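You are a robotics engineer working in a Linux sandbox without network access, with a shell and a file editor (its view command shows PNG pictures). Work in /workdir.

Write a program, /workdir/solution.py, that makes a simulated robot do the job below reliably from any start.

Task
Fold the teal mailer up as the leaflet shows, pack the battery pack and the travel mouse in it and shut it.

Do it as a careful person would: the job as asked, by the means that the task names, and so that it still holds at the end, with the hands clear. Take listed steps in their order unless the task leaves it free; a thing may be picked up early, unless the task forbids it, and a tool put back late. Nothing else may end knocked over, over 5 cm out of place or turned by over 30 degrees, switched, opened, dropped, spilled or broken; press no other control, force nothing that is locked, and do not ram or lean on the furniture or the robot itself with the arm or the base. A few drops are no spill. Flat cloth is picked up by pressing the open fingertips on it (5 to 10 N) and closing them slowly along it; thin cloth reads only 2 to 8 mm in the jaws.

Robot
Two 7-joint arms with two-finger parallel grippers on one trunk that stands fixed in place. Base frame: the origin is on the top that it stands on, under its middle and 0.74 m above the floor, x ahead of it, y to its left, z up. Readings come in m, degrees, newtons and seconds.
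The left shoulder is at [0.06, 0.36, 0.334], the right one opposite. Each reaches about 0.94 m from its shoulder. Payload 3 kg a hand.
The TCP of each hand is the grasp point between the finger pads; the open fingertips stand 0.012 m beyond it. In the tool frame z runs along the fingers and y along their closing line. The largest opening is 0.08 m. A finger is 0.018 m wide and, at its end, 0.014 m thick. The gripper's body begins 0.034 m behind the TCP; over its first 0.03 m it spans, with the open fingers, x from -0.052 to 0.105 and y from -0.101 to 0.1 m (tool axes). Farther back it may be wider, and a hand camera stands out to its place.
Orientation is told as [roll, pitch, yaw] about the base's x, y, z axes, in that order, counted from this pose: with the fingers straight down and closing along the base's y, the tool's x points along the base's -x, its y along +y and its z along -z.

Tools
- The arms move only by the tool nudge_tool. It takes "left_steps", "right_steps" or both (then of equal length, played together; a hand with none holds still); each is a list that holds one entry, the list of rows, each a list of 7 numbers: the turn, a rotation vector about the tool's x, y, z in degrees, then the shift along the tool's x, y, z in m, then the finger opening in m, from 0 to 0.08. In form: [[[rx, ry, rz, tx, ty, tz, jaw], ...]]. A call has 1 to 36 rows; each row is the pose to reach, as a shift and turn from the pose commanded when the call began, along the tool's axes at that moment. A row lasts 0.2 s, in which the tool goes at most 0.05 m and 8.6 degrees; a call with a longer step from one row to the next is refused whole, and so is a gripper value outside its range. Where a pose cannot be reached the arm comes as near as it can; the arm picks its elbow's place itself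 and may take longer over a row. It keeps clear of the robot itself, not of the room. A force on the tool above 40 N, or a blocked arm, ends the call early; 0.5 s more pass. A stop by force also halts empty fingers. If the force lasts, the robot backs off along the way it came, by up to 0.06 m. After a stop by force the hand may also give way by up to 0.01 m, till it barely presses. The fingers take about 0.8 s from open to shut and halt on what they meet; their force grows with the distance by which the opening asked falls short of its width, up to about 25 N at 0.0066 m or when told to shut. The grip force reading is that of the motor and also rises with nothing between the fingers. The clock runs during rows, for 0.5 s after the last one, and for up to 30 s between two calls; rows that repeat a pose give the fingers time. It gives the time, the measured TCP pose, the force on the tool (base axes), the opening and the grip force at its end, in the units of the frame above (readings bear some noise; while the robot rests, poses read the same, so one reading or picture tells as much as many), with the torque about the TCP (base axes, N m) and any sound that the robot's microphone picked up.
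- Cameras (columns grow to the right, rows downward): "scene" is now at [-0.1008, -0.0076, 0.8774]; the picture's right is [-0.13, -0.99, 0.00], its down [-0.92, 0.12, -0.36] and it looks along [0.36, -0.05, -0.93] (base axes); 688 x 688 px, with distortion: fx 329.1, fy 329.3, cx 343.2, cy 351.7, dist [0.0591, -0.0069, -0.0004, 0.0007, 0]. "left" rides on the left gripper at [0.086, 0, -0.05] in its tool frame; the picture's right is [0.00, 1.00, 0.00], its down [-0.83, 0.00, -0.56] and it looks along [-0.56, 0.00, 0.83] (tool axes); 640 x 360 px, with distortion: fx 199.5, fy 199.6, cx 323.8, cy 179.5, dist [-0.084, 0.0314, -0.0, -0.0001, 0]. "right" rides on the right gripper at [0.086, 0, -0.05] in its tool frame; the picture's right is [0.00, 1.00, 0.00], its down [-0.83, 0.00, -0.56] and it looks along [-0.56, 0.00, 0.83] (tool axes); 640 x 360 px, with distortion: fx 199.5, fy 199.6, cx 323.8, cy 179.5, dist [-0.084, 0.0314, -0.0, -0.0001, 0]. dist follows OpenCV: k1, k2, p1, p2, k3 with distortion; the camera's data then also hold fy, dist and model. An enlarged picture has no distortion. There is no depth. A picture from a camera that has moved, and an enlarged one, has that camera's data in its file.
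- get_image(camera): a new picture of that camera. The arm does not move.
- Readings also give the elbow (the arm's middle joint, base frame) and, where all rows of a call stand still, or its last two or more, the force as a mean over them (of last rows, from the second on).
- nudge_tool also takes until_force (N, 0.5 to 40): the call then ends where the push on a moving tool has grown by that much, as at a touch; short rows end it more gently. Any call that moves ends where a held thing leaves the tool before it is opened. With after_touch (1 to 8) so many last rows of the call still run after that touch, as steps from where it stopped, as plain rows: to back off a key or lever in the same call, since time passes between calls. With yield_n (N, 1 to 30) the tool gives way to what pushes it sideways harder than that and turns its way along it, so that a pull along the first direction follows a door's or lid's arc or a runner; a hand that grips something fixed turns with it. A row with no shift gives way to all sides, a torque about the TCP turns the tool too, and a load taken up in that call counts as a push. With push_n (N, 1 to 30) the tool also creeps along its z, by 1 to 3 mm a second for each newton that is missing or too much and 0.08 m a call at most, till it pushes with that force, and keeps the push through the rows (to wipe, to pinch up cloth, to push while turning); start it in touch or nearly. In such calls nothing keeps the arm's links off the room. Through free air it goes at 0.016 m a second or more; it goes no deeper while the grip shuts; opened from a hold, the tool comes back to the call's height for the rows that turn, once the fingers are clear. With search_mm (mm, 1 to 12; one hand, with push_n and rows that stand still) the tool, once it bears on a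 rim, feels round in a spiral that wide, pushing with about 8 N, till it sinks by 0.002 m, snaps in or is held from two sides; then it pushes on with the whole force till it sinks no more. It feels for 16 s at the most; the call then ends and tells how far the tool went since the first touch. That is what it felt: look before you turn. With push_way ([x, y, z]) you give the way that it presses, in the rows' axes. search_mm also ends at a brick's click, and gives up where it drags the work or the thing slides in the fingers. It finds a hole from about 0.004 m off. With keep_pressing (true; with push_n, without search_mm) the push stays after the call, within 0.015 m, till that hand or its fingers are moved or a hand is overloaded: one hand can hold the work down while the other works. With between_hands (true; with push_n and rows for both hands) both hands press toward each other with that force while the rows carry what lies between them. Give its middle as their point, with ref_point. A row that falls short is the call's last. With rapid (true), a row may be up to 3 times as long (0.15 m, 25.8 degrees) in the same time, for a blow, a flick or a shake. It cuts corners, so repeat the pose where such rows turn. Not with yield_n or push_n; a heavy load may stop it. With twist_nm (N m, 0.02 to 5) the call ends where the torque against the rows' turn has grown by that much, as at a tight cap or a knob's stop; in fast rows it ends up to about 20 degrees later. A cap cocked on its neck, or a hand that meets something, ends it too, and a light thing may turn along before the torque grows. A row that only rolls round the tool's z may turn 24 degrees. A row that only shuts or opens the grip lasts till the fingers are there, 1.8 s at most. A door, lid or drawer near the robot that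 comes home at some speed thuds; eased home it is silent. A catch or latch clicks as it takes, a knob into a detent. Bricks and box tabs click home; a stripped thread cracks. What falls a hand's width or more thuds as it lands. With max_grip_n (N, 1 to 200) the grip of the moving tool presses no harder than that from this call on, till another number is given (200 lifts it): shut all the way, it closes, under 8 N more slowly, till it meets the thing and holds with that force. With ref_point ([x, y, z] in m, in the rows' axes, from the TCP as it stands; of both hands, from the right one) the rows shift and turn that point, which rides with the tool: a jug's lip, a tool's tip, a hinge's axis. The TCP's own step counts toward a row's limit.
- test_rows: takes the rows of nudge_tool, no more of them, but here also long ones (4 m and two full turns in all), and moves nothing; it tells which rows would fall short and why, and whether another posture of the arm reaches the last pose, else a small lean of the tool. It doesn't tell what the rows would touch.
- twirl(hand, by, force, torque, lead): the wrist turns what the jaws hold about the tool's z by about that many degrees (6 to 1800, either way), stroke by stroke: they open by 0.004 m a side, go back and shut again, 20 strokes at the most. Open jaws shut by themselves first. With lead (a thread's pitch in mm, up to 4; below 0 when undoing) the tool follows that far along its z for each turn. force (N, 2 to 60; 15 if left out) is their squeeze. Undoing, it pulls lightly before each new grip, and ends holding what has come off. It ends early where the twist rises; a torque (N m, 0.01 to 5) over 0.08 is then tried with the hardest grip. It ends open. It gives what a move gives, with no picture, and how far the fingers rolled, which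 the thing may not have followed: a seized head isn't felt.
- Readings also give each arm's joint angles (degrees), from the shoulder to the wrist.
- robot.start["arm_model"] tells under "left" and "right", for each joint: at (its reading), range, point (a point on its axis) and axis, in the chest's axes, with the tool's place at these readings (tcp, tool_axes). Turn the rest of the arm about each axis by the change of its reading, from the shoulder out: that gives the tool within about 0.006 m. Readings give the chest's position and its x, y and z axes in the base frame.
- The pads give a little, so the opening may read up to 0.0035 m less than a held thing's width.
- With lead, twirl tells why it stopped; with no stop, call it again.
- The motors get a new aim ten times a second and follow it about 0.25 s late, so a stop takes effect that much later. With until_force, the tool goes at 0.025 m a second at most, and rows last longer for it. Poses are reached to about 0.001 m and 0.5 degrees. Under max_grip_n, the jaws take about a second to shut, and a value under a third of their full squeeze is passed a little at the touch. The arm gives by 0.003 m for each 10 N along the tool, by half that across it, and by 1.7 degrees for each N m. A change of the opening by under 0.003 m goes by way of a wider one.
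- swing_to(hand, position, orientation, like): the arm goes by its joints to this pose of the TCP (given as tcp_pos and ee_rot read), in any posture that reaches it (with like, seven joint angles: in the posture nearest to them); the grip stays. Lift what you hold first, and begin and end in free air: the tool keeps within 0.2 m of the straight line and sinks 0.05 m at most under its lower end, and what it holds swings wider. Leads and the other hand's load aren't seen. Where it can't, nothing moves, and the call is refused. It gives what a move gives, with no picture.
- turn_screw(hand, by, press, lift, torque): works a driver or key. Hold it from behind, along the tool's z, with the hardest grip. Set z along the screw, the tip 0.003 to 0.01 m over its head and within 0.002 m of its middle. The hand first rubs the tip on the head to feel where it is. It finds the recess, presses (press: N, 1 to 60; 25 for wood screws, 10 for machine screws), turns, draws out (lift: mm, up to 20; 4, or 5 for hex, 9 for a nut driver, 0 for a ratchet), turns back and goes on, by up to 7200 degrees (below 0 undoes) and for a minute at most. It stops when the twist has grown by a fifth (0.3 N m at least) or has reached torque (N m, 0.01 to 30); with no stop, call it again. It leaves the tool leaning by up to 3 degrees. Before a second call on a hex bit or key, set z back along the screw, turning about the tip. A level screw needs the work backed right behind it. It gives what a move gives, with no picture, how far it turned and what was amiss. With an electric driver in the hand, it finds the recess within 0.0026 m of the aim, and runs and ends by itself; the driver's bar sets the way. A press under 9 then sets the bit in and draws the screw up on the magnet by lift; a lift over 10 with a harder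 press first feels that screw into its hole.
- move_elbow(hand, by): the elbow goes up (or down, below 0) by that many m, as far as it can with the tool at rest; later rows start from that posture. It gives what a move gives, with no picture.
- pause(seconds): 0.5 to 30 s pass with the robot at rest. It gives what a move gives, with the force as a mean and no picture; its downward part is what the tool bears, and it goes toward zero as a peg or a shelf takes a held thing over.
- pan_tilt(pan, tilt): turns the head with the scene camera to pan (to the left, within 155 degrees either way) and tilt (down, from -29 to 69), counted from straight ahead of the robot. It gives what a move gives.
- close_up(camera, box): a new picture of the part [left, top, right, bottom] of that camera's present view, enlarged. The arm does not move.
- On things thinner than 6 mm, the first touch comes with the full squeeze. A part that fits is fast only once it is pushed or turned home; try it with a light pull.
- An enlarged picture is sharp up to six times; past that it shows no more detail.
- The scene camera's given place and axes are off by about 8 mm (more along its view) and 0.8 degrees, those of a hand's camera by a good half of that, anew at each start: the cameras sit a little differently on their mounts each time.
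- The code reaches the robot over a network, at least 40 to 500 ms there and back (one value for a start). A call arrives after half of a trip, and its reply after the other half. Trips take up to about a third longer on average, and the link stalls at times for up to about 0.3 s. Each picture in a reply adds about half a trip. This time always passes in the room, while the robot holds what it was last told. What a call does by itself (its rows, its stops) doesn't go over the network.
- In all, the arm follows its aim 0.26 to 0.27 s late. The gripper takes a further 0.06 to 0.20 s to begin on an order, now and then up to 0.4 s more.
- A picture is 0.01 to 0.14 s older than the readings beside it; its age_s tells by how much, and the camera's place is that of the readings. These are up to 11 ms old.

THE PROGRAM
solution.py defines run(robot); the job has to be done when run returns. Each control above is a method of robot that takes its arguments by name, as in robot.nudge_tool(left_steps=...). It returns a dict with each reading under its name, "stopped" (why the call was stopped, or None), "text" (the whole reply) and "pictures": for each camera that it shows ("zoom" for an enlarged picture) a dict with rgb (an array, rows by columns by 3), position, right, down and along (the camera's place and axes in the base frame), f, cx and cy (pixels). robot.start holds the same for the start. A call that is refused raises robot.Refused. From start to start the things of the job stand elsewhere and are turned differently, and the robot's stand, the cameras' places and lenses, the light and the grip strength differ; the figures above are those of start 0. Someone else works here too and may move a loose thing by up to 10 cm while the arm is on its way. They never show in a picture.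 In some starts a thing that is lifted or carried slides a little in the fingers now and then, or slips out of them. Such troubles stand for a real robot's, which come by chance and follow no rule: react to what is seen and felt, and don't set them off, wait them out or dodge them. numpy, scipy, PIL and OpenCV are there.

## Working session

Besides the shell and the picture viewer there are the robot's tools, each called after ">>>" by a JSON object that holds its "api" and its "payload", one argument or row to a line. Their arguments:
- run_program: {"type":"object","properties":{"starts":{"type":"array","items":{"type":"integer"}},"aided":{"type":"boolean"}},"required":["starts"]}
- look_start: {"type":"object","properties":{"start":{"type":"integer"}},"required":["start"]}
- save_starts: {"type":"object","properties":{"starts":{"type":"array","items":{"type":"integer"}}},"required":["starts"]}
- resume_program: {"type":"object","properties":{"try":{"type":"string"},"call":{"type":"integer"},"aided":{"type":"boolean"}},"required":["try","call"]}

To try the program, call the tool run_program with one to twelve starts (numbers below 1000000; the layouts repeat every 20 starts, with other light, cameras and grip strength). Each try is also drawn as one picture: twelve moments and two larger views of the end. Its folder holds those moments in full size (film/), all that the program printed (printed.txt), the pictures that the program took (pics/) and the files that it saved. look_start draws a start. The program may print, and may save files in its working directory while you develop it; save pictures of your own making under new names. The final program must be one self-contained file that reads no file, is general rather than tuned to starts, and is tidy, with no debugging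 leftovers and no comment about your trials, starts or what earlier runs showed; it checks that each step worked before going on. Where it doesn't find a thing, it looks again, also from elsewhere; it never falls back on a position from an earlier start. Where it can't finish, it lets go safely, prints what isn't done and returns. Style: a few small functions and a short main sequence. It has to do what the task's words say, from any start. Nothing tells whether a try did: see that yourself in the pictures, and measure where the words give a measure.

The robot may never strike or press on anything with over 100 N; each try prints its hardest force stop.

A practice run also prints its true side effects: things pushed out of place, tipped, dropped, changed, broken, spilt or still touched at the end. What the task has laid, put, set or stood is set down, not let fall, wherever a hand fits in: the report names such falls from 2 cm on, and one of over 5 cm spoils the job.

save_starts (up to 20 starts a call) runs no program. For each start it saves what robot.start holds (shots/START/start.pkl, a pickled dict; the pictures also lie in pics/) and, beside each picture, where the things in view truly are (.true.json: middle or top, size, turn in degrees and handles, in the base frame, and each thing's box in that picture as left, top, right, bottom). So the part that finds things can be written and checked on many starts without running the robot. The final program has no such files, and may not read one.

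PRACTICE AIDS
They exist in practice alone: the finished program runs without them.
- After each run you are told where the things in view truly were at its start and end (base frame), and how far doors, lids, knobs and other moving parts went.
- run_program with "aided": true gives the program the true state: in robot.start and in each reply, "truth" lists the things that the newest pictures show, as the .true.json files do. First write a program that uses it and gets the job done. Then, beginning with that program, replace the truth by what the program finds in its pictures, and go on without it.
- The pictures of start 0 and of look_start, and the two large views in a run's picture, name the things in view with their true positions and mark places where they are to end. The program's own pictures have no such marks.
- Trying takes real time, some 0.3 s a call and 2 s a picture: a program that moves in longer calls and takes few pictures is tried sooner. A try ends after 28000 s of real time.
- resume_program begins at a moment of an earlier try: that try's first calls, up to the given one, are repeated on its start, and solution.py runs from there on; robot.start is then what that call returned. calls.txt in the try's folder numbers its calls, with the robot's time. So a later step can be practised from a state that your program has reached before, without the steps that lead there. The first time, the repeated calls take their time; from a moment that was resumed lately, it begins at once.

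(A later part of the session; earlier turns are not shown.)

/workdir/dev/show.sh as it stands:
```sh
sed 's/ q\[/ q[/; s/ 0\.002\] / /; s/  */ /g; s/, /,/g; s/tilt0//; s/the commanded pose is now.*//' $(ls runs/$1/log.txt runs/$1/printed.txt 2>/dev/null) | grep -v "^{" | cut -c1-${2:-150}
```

```bash
cd /workdir; sed -n 330,640p dev/steps.py
```

```text
def roll_side_wall(rig, box, hand):
    s = box.side(hand)
    out, y, R = s * box.x, -10, axes(Z, -box.y)
    length = OUTER + WALL_TOP + INNER
    inward = -np.sign(R[:, 1] @ out)

    def inner_finger(point, jaw, across, lean=0.0):
        return (*placed(point, leaning(R, (out, lean)), (0, inward * (jaw / 2 + across), TIP)), jaw)

    def rising(at):
        return inner_finger(on_flap(box.at(s * SIDE_CREASE, y), out, at, length - 14), 0.0, FINGER, np.interp(at, [40, 75], [20, 0]))

    def rolling(at):
        top = box.at(s * np.interp(at, [0, 90], [SIDE_CREASE, SIDE_CREASE - WALL_TOP]), y, OUTER)
        point = on_flap(top, out, 90 + at, np.interp(at, [0, 90, 130], [51, 50, 42]))
        if at <= 90:
            return inner_finger(point, np.interp(at, [40, 90], [0, 0.06]), np.interp(at, [70, 90], [FINGER, 5 * MM]))
        outer_pad = np.interp(at, [90, 105, 120, 135], [104, 98, 94, 92])
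        return inner_finger(point, (outer_pad - s * box.local(point)[0]) * MM, 0)

    start = shifted(rising(22), out * 0.03)
    rig.swing(hand, shifted(start, Z * HOVER))
    rig.go(hand, shifted(start, Z * 0.06), start, step=0.016)
    rig.go(hand, *[rising(at) for at in np.linspace(22, 90, 18)], step=0.01)
    trace('90', rig, hand); peek(rig, hand)
    rig.go(hand, *[rolling(at) for at in np.linspace(5, 90, 18)])
    trace('over', rig, hand); peek(rig, hand)
    if not rig.go(hand, *[rolling(at) for at in np.linspace(95, 145, 11)]):
        rig.go(hand, rolling(145))
    trace('145', rig, hand); peek(rig, hand)


def by_side_wall(hand, y=-10, z=42):
    return lambda box: (box.at(box.side(hand) * EAR_CREASE, y, z), axes(Z, -box.y))


def pinch_side_wall(rig, box, hand):
    """Pinch the double wall together; leaning the hand outward lifts the tabs over the floor."""
    out = box.side(hand) * box.x
    middle, upright = by_side_wall(hand, z=41)(box)

    def pinch(jaw, lean):
        R = leaning(upright, (out, lean))
        return (*placed(middle + out * 0.005, R, (0, np.sign(R[:, 1] @ out) * max(jaw, 0.011) / 2, 0)), jaw)

    for lean in (10, 13, 15, 15, 15, 15, 15):
        for way in ([pinch(0.024, 0)] * 4, [pinch(0.018, lean / 2), pinch(0.012, lean), *[pinch(0.0, lean)] * 5]):
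            if not rig.go(hand, *way, step=0.003, spin=2.5):
                rig.go(hand, *way[-2:])
            trace('jaw', rig, hand); peek(rig, hand)
        rig.go(hand, *[pinch(0.0, 0)] * 3, spin=3)
        trace('sq', rig, hand); peek(rig, hand)
        if rig.gap(hand) < 0.0115:
            return
    raise Trouble("an inner wall did not come down against its outer wall")


def ease_back_wall(rig, box, holder, by):
    """Let the back wall out a little, so that the side wall's top passes inside it."""
    rig.go(holder, *[shifted(rig.aim(holder), box.y * by * MM * min(1, row / 4)) for row in range(8)],
           push_way=-Z, push_n=11, keep_pressing=True)
    trace('eased', rig, holder); peek(rig, holder)


def seat_tabs(rig, box, hand, holder=None):
    """Press on the double wall's top with the palm and slacken the pinch, till the tabs click home."""
    p, R = rig.aim(hand)
    rig.go(hand, (p, R, 0.013), (p, R), (p - Z * 0.004, R), step=0.002)
    for slack in (0.0075, 0.0085, 0.0075, 0.009):
        rig.push(hand, -Z, 3, 2.4)
        rig.grip(hand, 0.0)
        trace('palm', rig, hand); peek(rig, hand)
        for jaw in (slack, 0.0125):
            rig.go(hand, *[(*rig.aim(hand), jaw)] * 12, push_way=-Z, push_n=25)
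            trace('seat', rig, hand); peek(rig, hand)
        if rig.pose(hand)[0][2] < 0.0287:
            return
        if holder:
            rig.push(hand, -Z, 2, 1.0)
            ease_back_wall(rig, box, holder, 2)
    raise Trouble("the tabs of an inner wall did not go into their slots")


def hold_wall_top(rig, box, hand):
    """Go from gripping the finished wall to bearing down on it with one finger."""
    rest = on_top(box, hand, EAR_CREASE, -15, OUTER + CARD, -1, 3, 6)
    rig.go(hand, (*rig.pose(hand), 0.03), (*shifted(rig.pose(hand), Z * 0.055), 0.05), step=0.012)
    rig.go(hand, shifted(rest, Z * 0.02), shifted(rest, Z * 0.01), shifted(rest, Z * 0.005), step=0.012)
    hold_down(rig, hand, 16)
    trace('top', rig, hand); peek(rig, hand)


def rise(rig, hand, aside):
    """Lift a hand off the mailer, set it upright and take it above the lid without hooking a wing."""
    p, R = rig.pose(hand)
    upright = axes(Z, R[:, 0])
    rig.go(hand, (p + Z * 0.018, R), (p + Z * 0.05 + aside, R), (p + Z * 0.11 + aside, upright),
           (p * (1, 1, 0) + Z * 0.26 + aside, upright), step=0.02)


def hand_room(pose, post):
    """How near the corners of a hand's body and its camera come to an upright axis."""
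    corners = pose[0] + np.array([[0, 0.1, -0.07], [0, -0.1, -0.07], [0.1, 0, -0.06]]) @ pose[1].T
    return min(distance(corner, post) for corner in corners)


def least_lean(hand, item, kind, camera):
    """The most upright grasp pose with the camera on that side for which the robot leaves room, and its lean."""
    for lean in (0, *range(16, 42, 4)):
        pose = placed(item.at(0, 0, kind.low + 3 * sin(lean)), leaning(axes(Z, camera), (-camera, lean)))
        wrist = item.origin - camera * 0.21 * sin(lean)
        if (distance(wrist, SHOULDER[hand]) > NEAREST - 0.03 * (lean > 0) and past_mast(SHOULDER[hand], wrist) > MAST_ROOM
                and hand_room(pose, SHOULDER[other(hand)]) > BASE_ROOM):
            return pose, lean
    return None, None


def item_grasps(item, kind, crosswise=False):
    """The grasps on an item, handiest first; close to a base or to the mast an arm has to lean the hand."""
    found = []
    for hand in HANDS:
        for quarter in range(0, 4, 2 if crosswise or kind.length > 70 else 1):
            camera = turn(Z, 90 * quarter) @ item.x
            (pose, lean), roll = least_lean(hand, item, kind, camera), wrist_roll(hand, item.origin, camera)
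            if pose and -170 < roll < 100 and distance(item.origin, SHOULDER[hand]) < 0.64:
                crowding = max(0.0, 0.15 - hand_room(pose, np.zeros(3)))
                cost = lean + abs(roll) / 6 + 5 * (quarter % 2) + 600 * crowding + 60 * (hand != nearer_hand(item.origin))
                found.append((cost, Grasp(hand, pose, kind.length if quarter % 2 else kind.width, lean)))
    return [grasp for _, grasp in sorted(found, key=lambda entry: entry[0])]


def leave_item(rig, hand):
    """Open up and go; the swing keeps the elbow in, which a long straight rise near the base would not."""
    rig.grip(hand, WIDE_OPEN)
    rig.go(hand, shifted(rig.aim(hand), -rig.aim(hand)[1][:, 2] * 0.045))
    rig.stand_by(hand)


def way_round(hand, start, goal):
    """An item's way round that arm's base: the places that it passes, and how it is turned at each."""
    base = SHOULDER[hand] * (1, 1, 0)
    further = unit(start - base) * distance(goal, base) - (start - base)
    for part in np.linspace(0, 1, 9):
        R = turn(Z, part * wrap(heading(goal - base) - heading(start - base)))
        yield base + R @ (start - base + further * part ** 0.7), R


def free_spot(hand, kind, table, start, near, keep_off, neighbours, radii=(NEAREST + 0.008,)):
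    """A place round that arm's base for an item: near a point, at given distances from others, not past its neighbours."""
    base = SHOULDER[hand] * (1, 1, 0)

    def merit(spot):
        way = list(way_round(hand, start, spot))[3:]
        room = min(0.012, table.margin(spot) - kind.length * MM / 2, *(distance(spot, p) - gap for p, gap in keep_off),
                   *(distance(place, p) - 0.1 for place, _ in way for p in neighbours))
        return room - 0.02 * distance(spot, near) + 0.2 * distance(spot, base)

    return max((base + turn(Z, side_of(hand) * bearing) @ X * radius
                for bearing in range(-40, 3 if hand == "left" else 27, 2) for radius in radii), key=merit)


def set_down(rig, grasp):
    """Lower the hand to the height at which it took an item, and leave that there."""
    p, R = rig.aim(grasp.hand)
    if rig.holds(grasp.hand, grasp.width):
        rig.go(grasp.hand, (np.r_[p[:2], grasp.pose[0][2] + 0.5 * MM], R), step=0.004, until_force=12)
    trace('shifted', rig, grasp.hand)
    leave_item(rig, grasp.hand)


def shift_item(rig, item, grasp, goal):
    """Move an item low over the table, round the arm's base, to a handier place."""
    held_at = grasp.pose[0] - item.origin + Z * 0.014
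    way = [(place + R @ held_at, R @ grasp.pose[1]) for place, R in way_round(grasp.hand, item.origin, goal)]
    rig.go(grasp.hand, *way, step=0.02, carrying=True)
    set_down(rig, grasp)


def lay_in(rig, box, grasp, kind):
    """Set the item that is held by its long sides down in the mailer; if it doesn't go in, on the table again."""
    hand, out = grasp.hand, box.side(grasp.hand) * box.x
    inside = placed(box.at(kind.place, 2, CARD + 9 + kind.low), axes(Z, -box.y))
    beside = placed(box.at(0, -20, 34 + kind.low) + out * 0.215, inside[1])
    over = shifted(inside, Z * 0.06)
    way = [shifted(grasp.pose, Z * 0.034), beside, shifted(beside, Z * 0.038), shifted(over, -box.y * 0.02), over]
    rig.go(hand, *way, step=0.02, carrying=True)
    if not rig.holds(hand, kind.width):
        return leave_item(rig, hand)
    peek(rig, hand)
    rig.go(hand, shifted(inside, Z * 0.01), inside, step=0.008, until_force=10)
    trace('in', rig, hand)
    if rig.pose(hand)[0][2] > inside[0][2] + 0.008 and rig.holds(hand, kind.width):
        rig.go(hand, *way[::-1], step=0.02)
        return set_down(rig, grasp)
    rig.grip(hand, kind.width * MM + 0.005)
    rig.go(hand, shifted(inside, Z * 0.07), shifted(inside, Z * 0.08 - box.y * 0.03),
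           shifted(inside, Z * 0.08 + out * 0.17 - box.y * 0.02), step=0.016)
    rig.stand_by(hand)


def out_from_under_lid(box, hand):
    """The way from a grip on the finished front wall to where the hand is clear of the lid."""
    p, R = by_front_wall(box.side(hand), aside=42, reach=47)(box)
    back = leaning(R, (-box.y, 15))
    return [(p, R, WIDE_OPEN)] + [(p + (Z * up - box.y * away) * MM, back, WIDE_OPEN) for away, up in ((22, 4), (30, 45), (35, 110))]


def crease_tuck(rig, box, hand, lid, tuck):
    """Grip the tuck's corner from the side, at the angles at which it stands, and twist it forward about its crease."""
    s = box.side(hand)
    hinge = box.at(48 * s, HALF_DEEP + 5, HINGE)

    def holding(lid, tuck, jaw=0.0, away=0.0):
        up = turn(box.x, lid + tuck) @ Z
        wrist = s * box.x * sin(50) + up * cos(50)
        point = hinge + (turn(box.x, lid) @ Z * LID + up * 24 + wrist * away) * MM
        return (*placed(point, axes(wrist, up)), jaw)

    rig.swing(hand, holding(lid, tuck, away=110))
    rig.go(hand, *[holding(lid, tuck, WIDE_OPEN, away) for away in (100, 50, 0)], step=0.014)
    rig.grip(hand, 0.0)
    trace('tuck', rig, hand); peek(rig, hand)
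    rig.go(hand, *[holding(-8, at) for at in np.linspace(tuck, 92, 21)], step=0.012)
    trace('twisted', rig, hand); peek(rig, hand)
    rig.go(hand, *[holding(-8, at) for at in np.linspace(85, 48, 7)])
    rig.grip(hand, 0.03)
    rig.go(hand, holding(-8, 48, 0.03, 100), step=0.016)
    peek(rig, hand)


def fold_wing(rig, box, hand):
    """Push the wing round with one finger, then pinch it against the lid with the other behind."""
    s = box.side(hand)
    out = s * box.x
    R = axes(out * sin(62) + Z * cos(62), Z)
    front = -np.sign(R[:, 1] @ box.y)

    def pushing(at):
        reach, flex = np.interp(at, [0, 70, 100, 170], [34, 42, 34, 27]), np.interp(at, [0, 30, 60, 100], [0, 7, 7, 0])
        x = WING_CREASE + reach * cos(at) + CARD / 2 * sin(at)
        y = HALF_DEEP - reach * sin(at) + CARD / 2 * cos(at) - flex
        pad = y + np.interp(at, [80, 100], [FINGER / MM, 0])
        jaw = max(0.0, np.interp(at, [100, 135], [62, HALF_DEEP + CARD / 2]) - pad) * MM
        return (*placed(box.at(s * x, pad, 128), R, (HALF_WIDE, front * jaw / 2, TIP)), jaw)

    start = shifted(pushing(0), box.y * 0.022)
    rig.swing(hand, shifted(start, out * 0.09 + Z * 0.03))
    rig.go(hand, (*shifted(start, out * 0.07 + Z * 0.02), 0.0), start, step=0.016)
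    rig.go(hand, *[pushing(at) for at in np.linspace(0, 90, 16)], step=0.01)
    trace('wing90', rig, hand); peek(rig, hand)
    if not rig.go(hand, *[pushing(at) for at in np.linspace(94, 165, 19)], *[pushing(165)] * 3):
        rig.go(hand, *[pushing(165)] * 4)
    trace('wing170', rig, hand); peek(rig, hand)
    rig.wait(6)
    rig.go(hand, *[pushing(at) for at in np.linspace(156, 98, 7)], shifted(pushing(98), out * 0.1), step=0.016)
    peek(rig, hand)


def shut_lid(rig, box, hand):
    """Straddle the tuck's crease: one fingertip folds the tuck, the other brings the lid down."""
    holder = other(hand)
    s = box.side(holder)
    hinge = box.at(15 * s, HALF_DEEP + 1, HINGE)

    def on_card(start, angle, reach):
        return start + turn(box.x, angle) @ (Z * reach + box.y * CARD / 2) * MM

    def straddle(lid, tuck, reach=35):
        on_tuck = on_card(hinge + turn(box.x, lid) @ Z * LID * MM, lid + tuck, reach)
        span = on_card(hinge, lid, 57) - on_tuck
        lean = max(np.degrees(np.arctan2(span[2], span @ box.y)), -18)
        jaw = min(np.linalg.norm(span), WIDE_OPEN)
        R = leaning(axes(Z, -s * box.x), (-box.y, lean))
        across = jaw / 2 + np.interp(lid + tuck - lean, [80, 100], [FINGER, 0])
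        return (*placed(on_tuck, R, (0, -np.sign(R[:, 1] @ box.y) * across, TIP)), jaw)

    def pressing(lid):
        R = leaning(axes(Z, -s * box.x), (-box.y, np.interp(lid, [66, 90], [14, -6])))
        return (*placed(on_card(hinge, lid, 57), R, (0, np.sign(R[:, 1] @ box.y) * 0.036, TIP)), 0.072)

    rest = (*placed(box.at(s * 88.5, -12, RIM), axes(s * box.x * sin(75) + Z * cos(75), Z), TOE), 0.0)
    rig.swing(holder, shifted(rest, s * box.x * 0.08 + Z * 0.04))
    rig.go(holder, shifted(rest, s * box.x * 0.04 + Z * 0.015), shifted(rest, Z * 0.01), shifted(rest, Z * 0.004), step=0.01)
    hold_down(rig, holder, 20)
    trace('hold', rig, holder)
    start = shifted(straddle(-8, 44), Z * 0.012)
    rig.swing(hand, shifted(start, Z * 0.07))
    rig.go(hand, shifted(start, Z * 0.06), start, step=0.012)
    peek(rig, holder)
    rig.go(hand, *[straddle(lid, 50 + lid / 6) for lid in np.linspace(0, 48, 17)], step=0.01)
    trace('48', rig, hand); peek(rig, holder)
    rig.go(hand, *[straddle(48 + (tuck - 58) / 18, tuck) for tuck in np.linspace(61, 102, 15)])
    for attempt in tries("the tuck did not pass inside the front wall"):
        fold = 108 + 7 * attempt
        rig.go(hand, straddle(51, fold - 6), *[straddle(51, fold)] * 2, step=0.004)
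        trace('113', rig, hand); peek(rig, holder)
        way = [straddle(lid, np.interp(lid, [67, 76], [fold, 100]), np.interp(lid, [52, 67, 76], [35, 31, 22]))
               for lid in np.linspace(52, 76, 16)]
        if rig.go(hand, *way, until_force=11):
            break
    trace('76', rig, hand); peek(rig, holder)
    rig.go(hand, *[pressing(76)] * 3, *[pressing(lid) for lid in (78, 80)], step=0.004)
    trace('80', rig, hand); peek(rig, holder)
    rig.go(holder, shifted(rig.pose(holder), Z * 0.006), shifted(rig.pose(holder), Z * 0.02 + s * box.x * 0.07), step=0.01)
    rig.go(hand, *[pressing(lid) for lid in np.linspace(82, 88, 4)])
    hold_down(rig, hand, 14, -box.y * 0.004)
    trace('90', rig, hand); peek(rig, holder)
    rig.wait(20)
    rig.go(hand, shifted(rig.pose(hand), Z * 0.03), step=0.004)
    peek(rig, holder)
    withdraw(rig, hand)
```

```bash
cd /workdir; ls runs/080_start55/pics | head -120; sh dev/show.sh 080_start55 220 | tail -40; cat dev/vision.py
```

```text
000_left.json
000_left.png
000_right.json
000_right.png
000_scene.json
000_scene.png
004_scene.json
004_scene.png
005_left.json
005_left.png
006_right.json
006_right.png
007_zoom.json
007_zoom.png
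010_left.json
010_left.png
012_left.json
012_left.png
016_right.json
016_right.png
019_right.json
019_right.png
021_zoom.json
021_zoom.png
023_scene.json
023_scene.png
024_left.json
024_left.png
025_right.json
025_right.png
026_scene.json
026_scene.png
027_left.json
027_left.png
028_right.json
028_right.png
029_scene.json
029_scene.png
030_left.json
030_left.png
031_right.json
031_right.png
032_scene.json
032_scene.png
033_left.json
033_left.png
034_right.json
034_right.png
038_right.json
038_right.png
049_scene.json
049_scene.png
050_left.json
050_left.png
051_right.json
051_right.png
053_left.json
053_left.png
057_right.json
057_right.png
061_left.json
061_left.png
065_right.json
065_right.png
069_left.json
069_left.png
073_right.json
073_right.png
== finding the mailer 0.0 #0
edge 0.428 [300.3 209.7 75.1]
== clearing the work area 33.2 #17
 find p01 battery pack 0.00 [0.313 0.546] 106 err [-0.5 -0.4] 1
 find p02 travel mouse 0.00 [ 0.165 -0.145] 110 err [0.7 1. ] 0
 find p03 battery pack 0.00 [0.312 0.546] 106 err [-0.5 -0.4] 1
 find p04 travel mouse 0.00 [ 0.165 -0.145] 110 err [0.6 1.2] 0
 close travel mouse 0.99 [ 0.165 -0.144] -69 err [-0.5 1.1] 1
item t=58 r p[0.1632,-0.1397,0.0206] d[ 0.1 -0.2 -0.9] F[-0.5,-0.6,0.8] g0.0505 q[ 65 12 1 166 -42 26 -3]
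shifted t=65 r p[0.3948,-0.3685,0.0208] d[-1.6 -0.4 -1.2] F[-0.6,-0.4,1.1] g0.0505 q[ 29 20 -23 153 -15 29 -24]
Stopped: the travel mouse was not found. Not done: clearing the work area,the front wall,the ears,the back wall and the left side,the right side,packing the battery pack,packing the travel mouse,the left wing,the tuck an
Stopped: the travel mouse was not found. Not done: clearing the work area,the front wall,the ears,the back wall and the left side,the right side,packing the battery pack,packing the travel mouse,the left wing,the tuck an


class View:
    """A picture freed of distortion, with its camera's place; `mount` is that camera's error: a turn and a shift."""

    def __init__(self, picture, mount):
        self.mount = mount
        self.given = picture["position"], np.column_stack([picture["right"], picture["down"], picture["along"]])
        self.lens = np.array([[picture["f"], 0, picture["cx"]], [0, picture.get("fy", picture["f"]), picture["cy"]], [0, 0, 1]])
        rgb = cv2.undistort(picture["rgb"], self.lens, np.array(picture.get("dist", np.zeros(5))))
        self.rgb = cv2.GaussianBlur(rgb.astype(np.float32), (0, 0), 0.6)
        red, green, blue = np.moveaxis(self.rgb, 2, 0)
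        self.cyan = (green + blue) / 2 - red
        self.teal = self.cyan / (red + green + blue + 15)

    def place(self):
        position, R = self.given
        return position + R @ self.mount[3:], R @ cv2.Rodrigues(self.mount[:3])[0]

    def project(self, points):
        position, R = self.place()
        seen = (points - position) @ R @ self.lens.T
        return seen[..., :2] / np.maximum(seen[..., 2:], 0.005)

    def on_level(self, pixels, height):
        """The points at that height which these pixels show."""
        position, R = self.place()
        rays = np.c_[pixels, np.ones(len(pixels))] @ np.linalg.inv(self.lens).T @ R.T
        return position + rays * (height - position[2]) / np.minimum(rays[:, 2:], -0.01)

    def sample(self, image, pixels):
        return cv2.remap(image, pixels.astype(np.float32), None, cv2.INTER_LINEAR)


def panels():
    """The blank's panels: name, parent, the way from its crease into it, and its outline, starting at the crease."""
    def mirrored(half):
        return half + [(-x, y) for x, y in half[::-1]]

    def both_edges(half):
        return half + [(x, -y) for x, y in half[::-1]]

    ear = [(87.5, 57.5), (134, 57.5), (137.8, 61.5), (137.8, 96), (112.5, 109.6), (87.5, 111.2)]
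    wing = [(80, 116), (88, 117.5), (96, 121), (104, 127), (112, 135.5), (121, 146), (129.7, 160.5), (129.7, 194), (80, 211.5)]
    corner = [(53 + 22 * cos(a), 249 + 22 * sin(a)) for a in (0, 22, 45, 68, 90)]
    found = [("floor", None, Y, mirrored([(90.7, -54), (90.7, 54)])),
             ("front wall", "floor", -Y, mirrored([(87.5, -54), (87.5, -112.8), (11, -112.8), (5.5, -102.8)])),
             ("back wall", "floor", Y, mirrored([(87.5, 54), (87.5, 113)])),
             ("lid", "back wall", Y, mirrored([(80, 113), (80, 218)])),
             ("tuck", "lid", Y, mirrored([(75, 218), *corner]))]
    for side, s in (("left", -1), ("right", 1)):
        for name, parent, outline in (("front ear", "front wall", [(x, -y) for x, y in ear]),
                                      ("back ear", "back wall", ear),
                                      ("wing", "lid", wing),
                                      ("outer wall", "floor", both_edges([(90.7, 55.3), (150, 55.3)])),
                                      ("wall top", f"{side} outer wall", both_edges([(150, 51.7), (156.5, 51.7)])),
                                      ("inner wall", f"{side} wall top", both_edges([(156.5, 49.9), (214.3, 49.9)]))):
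            found.append((f"{side} {name}", parent, s * X, [(s * x, y) for x, y in outline]))
    return found


class Mailer:
    """The mailer as hinged panels. Its state is x and y in mm, its heading, and the angle of each crease."""

    def __init__(self):
        self.names, parents, self.outs, outlines = zip(*panels())
        self.parents = [self.names.index(name) if name else None for name in parents]
        self.outlines = [np.c_[outline, np.full(len(outline), CARD / 2)] for outline in outlines]
        self.state = np.zeros(2 + len(self.names))
        self.loose = np.ones(len(self.names) - 1, bool)
        self.chart = np.full((600, 600), -1, np.int16)
        marks = []
        for index, outline in enumerate(self.outlines):
            corners = outline[:, :2].astype(np.float32)
            cv2.fillPoly(self.chart, [np.round(corners + 300).astype(np.int32)], index)
            for start, end in zip(outline, np.roll(outline, -1, 0)):
                outward = unit(np.cross(end - start, Z)) * np.sign(cv2.contourArea(corners, True))
                count = int(np.linalg.norm(end - start) / 4)
                marks += [(index, start + (end - start) * (i + 0.5) / count, outward) for i in range(count)]
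        self.owner, self.marks, self.outward = map(np.array, zip(*marks))
        beyond, parents = self.panel_at(self.marks + self.outward), np.array([-2, *self.parents[1:], -2])
        self.crease = np.where(parents[self.owner] == beyond, self.owner, np.where(parents[beyond] == self.owner, beyond, 0))

    def panel_at(self, points):
        column, row = np.clip(points + 300.5, 0, 599).astype(int).T[:2]
        return self.chart[row, column]

    def __getitem__(self, name):
        return self.state[2 + self.names.index(name)]

    def __setitem__(self, name, angle):
        self.state[2 + self.names.index(name)] = angle

    def expect(self, angles):
        for name, angle in angles.items():
            self[name] = angle

    def frame(self):
        return Frame(self.state[:2] * MM, self.state[2])

    def put(self, frame):
        self.state[:3] = *frame.origin[:2] / MM, frame.yaw

    def unfolded(self, state):
        """For each panel, the turn and the shift that take it from the flat blank to where it is, in mm."""
        folds = Rotation.from_rotvec(np.vstack([Z, np.cross(self.outs[1:], Z)]) * state[2:, None], degrees=True).as_matrix()
        turns, shifts = [folds[0]], [np.r_[state[:2], 0]]
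        for fold, parent, outline in zip(folds[1:], self.parents[1:], self.outlines[1:]):
            turns.append(turns[parent] @ fold)
            shifts.append(shifts[parent] + (turns[parent] - turns[-1]) @ outline[0])
        return np.array(turns), np.array(shifts)

    def placed(self, state, owner, points):
        turns, shifts = self.unfolded(state)
        return (np.einsum("nij,nj->ni", turns[owner], points) + shifts[owner]) * MM

    def in_sight(self, view):
        """The outline's marks on the faces that a camera sees, unless another panel hides them."""
        turns, shifts = self.unfolded(self.state)
        eyes = np.einsum("nji,nj->ni", turns, view.place()[0] / MM - shifts)
        marks = self.marks + np.outer(np.sign(eyes[self.owner, 2]), Z * CARD / 2)
        points = self.placed(self.state, self.owner, marks) / MM
        sight = unit_rows(eyes[self.owner] - marks)
        clear = (np.abs(sight[:, 2]) > 0.15) & ((self.crease == 0) | (self.state[2 + self.crease] > 25))
        for index, eye in enumerate(eyes):
            there = (points - shifts[index]) @ turns[index]
            part = (CARD / 2 - there[:, 2]) / (eye[2] - there[:, 2])
            met = self.panel_at(there + part[:, None] * (eye - there))
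            clear &= (met != index) | (part < 0.003) | (part > 1) | (self.owner == index)
        return self.owner[clear], marks[clear], self.outward[clear]

    def edges(self, view, within):
        """For each mark in sight, the nearest end of the teal across its edge, if there is one within so many mm."""
        owner, marks, outward = self.in_sight(view)
        points, beside, along = (self.placed(self.state, owner, marks + by) for by in (0, outward, np.cross(outward, Z)))
        pixels = view.project(points)
        across = unit_rows(view.project(along) - pixels)[:, ::-1] * (1, -1)
        across *= np.sign(np.sum(across * (view.project(beside) - pixels), 1))[:, None]
        scale = view.lens[0, 0] * MM / np.linalg.norm(points - view.place()[0], axis=1)
        offsets = np.arange(-24, 25)
        lines = pixels[:, None] + across[:, None] * offsets[:, None]
        cyan, teal = view.sample(view.cyan, lines), view.sample(view.teal, lines)
        drop = np.roll(cyan, 1, 1) - np.roll(cyan, -1, 1)
        before, after, inside = np.roll(drop, 1, 1), np.roll(drop, -1, 1), np.roll(teal, 2, 1)
        ends = (drop > before) & (drop >= after) & (drop > 4) & (inside > TEAL) & (inside - np.roll(teal, -2, 1) > 0.1)
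        ends &= np.abs(offsets) < np.minimum(within * scale + 1.5, 22)[:, None]
        rows, best = np.arange(len(marks)), np.argmin(np.where(ends, np.abs(offsets), 99), 1)
        peak = ((before - after) / np.minimum(before + after - 2 * drop, -1e-3) / 2)[rows, best]
        level = np.sum(across * pixels, 1) + offsets[best] + peak
        found = ends[rows, best] & np.all((pixels > 25) & (pixels < np.array(view.teal.shape[::-1]) - 25), 1)
        return Edges(view, *(a[found] for a in (owner, marks, across, level, 1 / np.hypot(0.6, 0.6 * scale))))

    def misses(self, state, edges):
        pixels = edges.view.project(self.placed(state, edges.owner, edges.marks))
        return (np.sum(edges.across * pixels, 1) - edges.level) * edges.weight

    def fit(self, views, slack, mounts=()):
        """Move the state, each part within its slack, till the outline lies on the edges in the pictures.

        Cameras whose mounts are given are calibrated along with it."""
        free = np.flatnonzero(slack)
        spread = np.concatenate([slack[free], *[MOUNT_ERROR] * len(mounts)])
        prior = np.r_[self.state[free], np.zeros(6 * len(mounts))]
        values = np.concatenate([self.state[free], *mounts])

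        def misses(values):
            self.state[free] = values[:len(free)]
            for mount, value in zip(mounts, values[len(free):].reshape(-1, 6)):
                mount[:] = value
            return np.concatenate([self.misses(self.state, edges) for edges in found])

        for within in (16, 12, 8, 5, 3, 2, 2):
            found = [self.edges(view, within) for view in views]
            slopes = np.column_stack([misses(values + change / 100) for change in np.diag(spread)])
            now = misses(values)
            slopes, step = (slopes - now[:, None]) * 100, np.zeros(len(values))
            for _ in range(5):
                trust = 0.2 / (1 + ((now + slopes @ step) / (within / 2)) ** 2)
                step = np.linalg.solve(slopes.T * trust @ slopes + np.eye(len(step)),
                                       (prior - values) / spread - slopes.T * trust @ now)
            values = values + step * spread
            misses(values)

    def support(self, view):
        """The share of the outline in sight that lies on an edge in a picture."""
        return len(self.edges(view, 1).owner) / max(1, len(self.in_sight(view)[0]))

    def misfit(self, view):
        """By how many square mm the silhouette misses the teal in a picture; card that may be hidden counts less."""
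        scale = view.lens[0, 0] * MM / np.linalg.norm(self.frame().origin - view.place()[0])
        shadow, teal, rim = self.shadow(view, np.asarray, view.teal.shape), view.teal > TEAL, np.ones((2 * round(2 * scale) + 1,) * 2)
        return (np.sum(teal > cv2.dilate(shadow, rim)) + np.sum(teal < cv2.erode(shadow, rim)) * 0.15) / scale ** 2

    def scan(self, views, name):
        """Set a panel to the angle that suits the pictures best; where they don't tell, to the one expected."""
        def matched(angle):
            self[name] = angle
            seen = sum(len(self.edges(view, 0.8).owner) - self.misfit(view) / 35 for view in views)
            return seen - min(abs(angle - expected), 30) * 0.4

        expected = self[name]
        self[name] = max(range(-28, 130, 4), key=matched)

    def follow(self, views, changed):
        """Fit the state to new pictures; gives the support in the first of them."""
        for scanned in (changed, ()):
            self.fit(views, np.r_[8, 8, 3, np.where(np.abs(self.state[3:]) > 3, 5, 2) * self.loose])
            for name in scanned:
                self.scan(views, name)
        return self.support(views[0])

    def lock(self, angles):
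        """Note that some panels are held at these angles for good."""
        self.expect(angles)
        self.loose[[self.names.index(name) - 1 for name in angles]] = False

    def shadow(self, view, to_pixels, shape):
        """The mailer's silhouette, drawn where a function puts its corners."""
        image = np.zeros(shape, np.uint8)
        for turned, shift, outline in zip(*self.unfolded(self.state), self.outlines):
            cv2.fillPoly(image, [np.round(to_pixels(view.project((outline @ turned.T + shift) * MM))).astype(np.int32)], 1)
        return image

    def search(self, view):
        """Find the mailer, folded as far as it is, anywhere on the table; in doubt, turned as it was."""
        teal = (view.sample(view.teal, view.project(TABLE_GRID)) > TEAL).astype(np.float32)
        teal, best, was = cv2.copyMakeBorder(teal, 100, 100, 100, 100, cv2.BORDER_CONSTANT), (0, 0, 0), self.state[2]
        for yaw in range(0, 360, 3):
            self.put(Frame(PIVOT, yaw))
            shape = self.shadow(view, lambda p: (view.on_level(p, 0) - PIVOT)[:, 1::-1] / CELL + 100, (201, 201))
            scores = cv2.matchTemplate(teal, 2.0 * shape.astype(np.float32) - cv2.dilate(shape, np.ones((9, 9))), cv2.TM_CCORR)
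            best = max(best, (scores.max() / shape.sum() - abs(wrap(yaw - was)) / 1500, scores.argmax(), yaw))
        self.put(Frame(TABLE_GRID.reshape(-1, 3)[best[1]], best[2]))
        return best[0]
```

View /workdir/runs/080_start55/pics/049_scene.png

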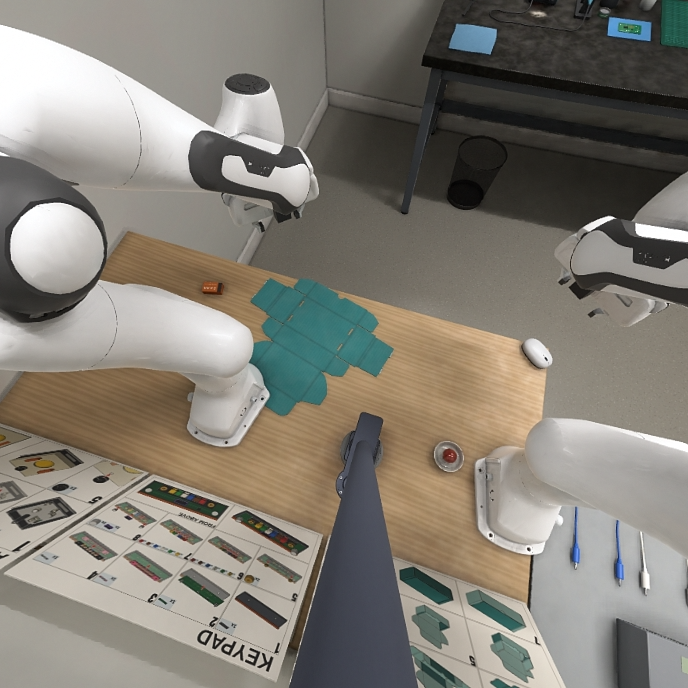

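```bash
cd /workdir; cat dev/mk.sh; cat dev/aid.py; cat dev/final.py; cat dev/d5.py | head -60; cat runs/080_start55/pics/049_scene.json | head -c 900; ls runs | tail -30
```

```text
cd /workdir; cat dev/head.py dev/base.py dev/vision.py dev/items.py dev/steps.py dev/job.py dev/aid.py > solution.py; python dev/lint.py $1

# ---------------------------------------------------------------- dev overlay (logging only)
import pickle, builtins, traceback
from PIL import Image
def log(*a):
    with open('log.txt','a') as f: builtins.print(*a,file=f)
def print(*a): log(*a); builtins.print(*a)
np.set_printoptions(precision=4,suppress=True,linewidth=200)
def trace(tag,rig,h):
    l=rig.now; d=(np.array(l[h+'_tcp_pos'])-rig.aim(h)[0])*1000
    log(f"{tag} t={l['time_s']:.0f} {h[0]} p{l[h+'_tcp_pos']} d{d.round(1)} F{l[h+'_contact_force']} g{l[h+'_finger_gap']} q{np.round(l[h+'_joint angles']).astype(int)}")
TRUTH={}; PICS={}; NP=[0]; CALLS=[0]; AIDED=[False]
NAME=lambda k:k.replace('lid wing','wing').replace('tuck flap','tuck')
def angles(T): return {NAME(t['name'][12:]):t['now'] for t in T if 'now' in t and 'mailer' in t['name']}
def short(k): return ''.join(w[0] for w in k.split()).upper() if ' ' in k else k
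LAST={}
def ang(T):
    m=[t for t in T if t['name']=='teal mailer']; A=angles(T); ch={k:v for k,v in A.items() if abs(v-LAST.get(k,0))>1.5}; LAST.update(ch)
    return ' '.join(f"{short(k)}={v:.0f}" for k,v in sorted(ch.items()))+(f"  @{m[0]['centre'][:2]} {m[0]['yaw']:.0f}"+(f" tilt{m[0]['tilt']}" if m[0]['tilt'] else '') if m else '')
def keep(rig,tag,pics,T):
    NP[0]+=1; name='p%02d'%NP[0]; Image.fromarray(list(pics.values())[0]['rgb']).save(name+'.png')
    pickle.dump(dict(pictures=pics,tag=tag,truth=T,reply={k:v for k,v in rig.now.items() if k not in('pictures','truth','text')}),open(name+'.pkl','wb')); return name
def peek(rig,cam='scene'):
    if not AIDED[0]: return
    r=rig.robot.get_image(camera=cam); T=r.get('truth',[]); log(' ',keep(rig,'peek',r['pictures'],T),cam[0],ang(T))
class Spy:
    def __init__(s,robot): s._r=robot; s.start=robot.start; s.Refused=robot.Refused; s.ey=0
    def __getattr__(s,name):
        def call(**k):
            try: r=getattr(s._r,name)(**k)
            except s.Refused as e: log('REFUSED',name,str(e)[:200]); raise
            CALLS[0]+=1; PICS.update(r.get('pictures') or {}); TRUTH.update({t['name']:t for t in r.get('truth',[])})
            if r.get('stopped') and 'as much as was asked' not in r['stopped']: log('STOP',r.get('time_s'),'#%d'%CALLS[0],name,r['stopped'][:150])
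            if name in('nudge_tool','swing_to'):
                extra=[x for x in r['text'].split('\n') if x and not x.startswith(('left_','right_','time_s','chest','head pan','left joints','right joints','stopped','stops so far')) and 'so far' not in x]
                if extra and name=='nudge_tool': log('TXT',r['time_s'],' | '.join(extra)[:200])
                y=r['left_elbow'][1]
                if y>.415 and abs(y-s.ey)>.01: log('ELBOW',round(r['time_s']),r['left_elbow'],np.round(r['left_joint angles']).astype(int))
                s.ey=y
            return r
        return call
PARTS={'left inner wall':(-.1854,0),'right inner wall':(.1854,0),'left outer wall':(-.1203,0),'right outer wall':(.1203,0),'back wall':(0,.0835)}
def true_box(r):
    T={t['name'][12:]:t for t in r['truth'] if 'teal mailer' in t['name']}; m=T['']; A=[(0,0)];B=[m['centre'][:2]]
    for k,v in PARTS.items():
        if k in T and abs(T[k]['now'])<2 and T[k]['centre'][2]<.004: A.append(v);B.append(T[k]['centre'][:2])
    A=np.array(A)@[1,1j];B=np.array(B)@[1,1j]
    if len(A)<3: return Frame(m['centre'],m['yaw'])
    w=np.sum((B-B.mean())*np.conj(A-A.mean()));w/=abs(w);c=B.mean()-w*A.mean()
    return Frame([c.real,c.imag],np.degrees(np.angle(w)))
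def note(tag,kind,match,f):
    t=TRUTH.get(kind.name); e=''
    if t: T=Frame(t['centre'],t['yaw']+90*(kind is MOUSE)); e='err %s %.0f'%(T.local(f.origin)[:2].round(1),wrap(2*(f.yaw-T.yaw))/2)
    log(' ',tag,kind.name,'%.2f'%match,f.origin[:2].round(3),round(f.yaw),e)
_look,_find,_follow,_survey=Eyes.look,Eyes.find,Mailer.follow,Eyes.survey; SUP=[]
def follow(s,*a): v=_follow(s,*a); SUP.append(round(v,2)); return v
def look(s,*ch):
    PICS.clear(); TRUTH.clear(); SUP.clear(); before=s.mailer.state.copy(); f=_look(s,*ch); T=list(TRUTH.values()); e=''
    name=keep(s.rig,('look',ch,before,s.mailer.state.copy(),s.mailer.loose.copy(),{k:v.copy() for k,v in s.mounts.items()}),dict(PICS),T)
    if 'teal mailer' in TRUTH:
        t=true_box(dict(truth=T)); e='err%s'%np.r_[t.local(f.origin)[:2],wrap(f.yaw-t.yaw)].round(1)
        e+=''.join(' !%s%+.0f'%(short(k),s.mailer[k]-v) for k,v in angles(T).items() if abs(s.mailer[k]-v)>(3 if k in ch else 9))
    else: e='%s %.0f'%(f.origin[:2].round(3),f.yaw)
    log(' ',name,'LOOK t=%.0f #%d'%(s.rig.now['time_s'],CALLS[0]),SUP,' '.join('%s~%.0f'%(short(k),s.mailer[k]) for k in ch),e,'|',ang(T)); return f
def find(s,kind):
    PICS.clear(); f=_find(s,kind); note('find '+keep(s.rig,'find',dict(PICS),list(TRUTH.values())),kind,0,f); return f
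def survey(s): _survey(s); log('edge %.3f'%s.table.edge,s.mailer.state[:3].round(1))
Eyes.look,Eyes.find,Mailer.follow,Eyes.survey=look,find,follow,survey
def staged(name,f):
    def g(rig,eyes):
        log('==',name,rig.now['time_s'],'#%d'%CALLS[0]); pickle.dump((eyes.mailer.state,eyes.mailer.loose,eyes.mounts,eyes.table and eyes.table.__dict__,CALLS[0]),open('stage%d.pkl'%[n for n,_ in STAGES].index(name),'wb')); f(rig,eyes)
    return name,g
STAGES=tuple(staged(*s) for s in STAGES); _run=run
def run(robot):
    AIDED[0]='truth' in robot.start
    try: _run(Spy(robot))
    except Exception: print(traceback.format_exc()[-900:])
"""Builds the tidy program: no overlay, no logging lines."""
import re,sys
src=''.join(open('/workdir/dev/%s.py'%f).read() for f in ('head','base','vision','items','steps','job'))
src=''.join(l for l in src.splitlines(True) if not re.match(r'\s*(trace|peek|note)\(',l))
assert not re.search(r'\b(trace|peek|note)\(',src)
compile(src,'solution.py','exec')
open(sys.argv[1] if len(sys.argv)>1 else '/workdir/solution.py','w').write(src)
eyes.table=FT(.428); eyes.mailer.put(Frame((.213,-.109),78)); ITEMS.update({BATTERY:Frame((.313,.149),-175),MOUSE:Frame((.255,-.48),186)})
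rig.stand_by(*HANDS)
for name,stage in STAGES[1:]:
    stage(rig,eyes); m.report(name[:10])
give_up(rig)
{"position": [-0.1015, 0.0179, 0.8785], "right": [0.2931, -0.9561, 0.0], "down": [-0.8845, -0.2712, -0.3796], "along": [0.3629, 0.1113, -0.9252], "f": 341.7, "cx": 343.2, "cy": 351.7, "fy": 342.0, "dist": [0.0591, -0.0069, -0.0004, 0.0007, 0], "model": "radial", "age_s": 0.029}071_start25
071_start29
071_start32
071_start33
071_start35
071_start36
071_start39
072_start29
073_start26
074_start26
074_start34
075_start34
076_start6
077_start26
077_start34
078_start26
079_start26
079_start34
080_start40
080_start41
080_start43
080_start44
080_start45
080_start46
080_start51
080_start53
080_start54
080_start55
080_start56
080_start58
```

```bash
cd /workdir; cat dev/v17.py | head -60; cat dev/v18.py | head -60; cat dev/v19.py | head -50; cat dev/vhead.py
```

```text
exec(open('/workdir/dev/v13.py').read().split("for run in sys")[0])
rows=[]
for a in sys.argv[1:]:
    run,n=a.split(':'); TB,mounts=table_of(run); d=pickle.load(open(f'runs/{run}/p{n}.pkl','rb')); V=views(d,mounts)
    P=np.array([t for t in d['truth'] if t['name']==BATTERY.name][0]['centre']); row=[]
    for v in V[:2]:
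        c=v.project(P); sc=v.lens[0,0]*.08/np.linalg.norm(P-v.place()[0]); g=np.moveaxis(np.mgrid[-1:1:160j,-1:1:160j][::-1],0,2)*sc+c; C=colours(v)
        row+=[v.sample(v.rgb,g)]+[np.dstack([v.sample(m,g)*255]*3) for m in (C.foreign,C.orange)]
    rows.append(np.hstack(row))
Image.fromarray(np.vstack(rows).astype(np.uint8)).save('pics/m.png')
exec(open('/workdir/dev/vt.py').read())
import re
for r in sorted(glob.glob('runs/07[01]*')):
    m=re.search(r'\n +(p\d+) r .*\near3.*\n +(p\d+)',open(r+'/log.txt').read())
    if not m: continue
    d=pickle.load(open(f'{r}/{m[2]}.pkl','rb')); d0=pickle.load(open(f'{r}/{m[1]}.pkl','rb')); b=true_box(d); rep=d['reply']; b0=true_box(d0)
    R=Rotation.from_euler('xyz',rep['right_ee_rot'],degrees=True).as_matrix()@FINGERS_DOWN; p=np.array(rep['right_tcp_pos'])
    inner=-np.sign(R[:,1]@b.x)
    print(r[5:],b.local(p+R@[-HALF_WIDE,inner*.047,TIP]).round(1),'ear %.0f->%.0f'%(tangles(d0)['right back ear'],tangles(d)['right back ear']),'moved',b0.local(b.at(87,33))[:2].round(1),'F',(np.array(rep['right_contact_force'])@b.R).round(1),'T',(np.array(rep['right_ft_torque'])@b.R).round(2))
exec(open('/workdir/dev/vt.py').read())
for r,ns in (('071_start33',(32,33,34,44,49,50)),('071_start29',(28,29,30))):
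  for n in ns:
    d=pickle.load(open(f'runs/{r}/p{n}.pkl','rb')); b=true_box(d); T={t['name'][12:]:t for t in d['truth']}; rep=d['reply']
    R=Rotation.from_euler('xyz',rep['right_ee_rot'],degrees=True).as_matrix()@FINGERS_DOWN; p=np.array(rep['right_tcp_pos']); inner=-np.sign(R[:,1]@b.x)
    print(r[4:],n,'fing',b.local(p+R@[-HALF_WIDE,inner*.047,TIP]).round(1),[(k[:9],b.local(np.array(T[k]['centre'])).round(0).tolist(),T[k]['now']) for k in ('right back ear','back wall','right front ear','right lid wing') if k in T])
TEAL = 0.08              # card is at least this much more cyan than red, for its brightness
MOUNT_ERROR = np.array([0.008, 0.008, 0.008, 0.005, 0.005, 0.005])
CELL = 0.004
TABLE_GRID = np.moveaxis(np.mgrid[-0.06:0.66:CELL, -0.66:0.66:CELL, 0:1][..., 0], 0, 2)
Edges = namedtuple("Edges", "view owner marks across level weight")


def unit_rows(a):
    return a / np.maximum(np.linalg.norm(a, axis=1, keepdims=True), 1e-9)
Colours = namedtuple("Colours", "wood foreign orange pale")
```

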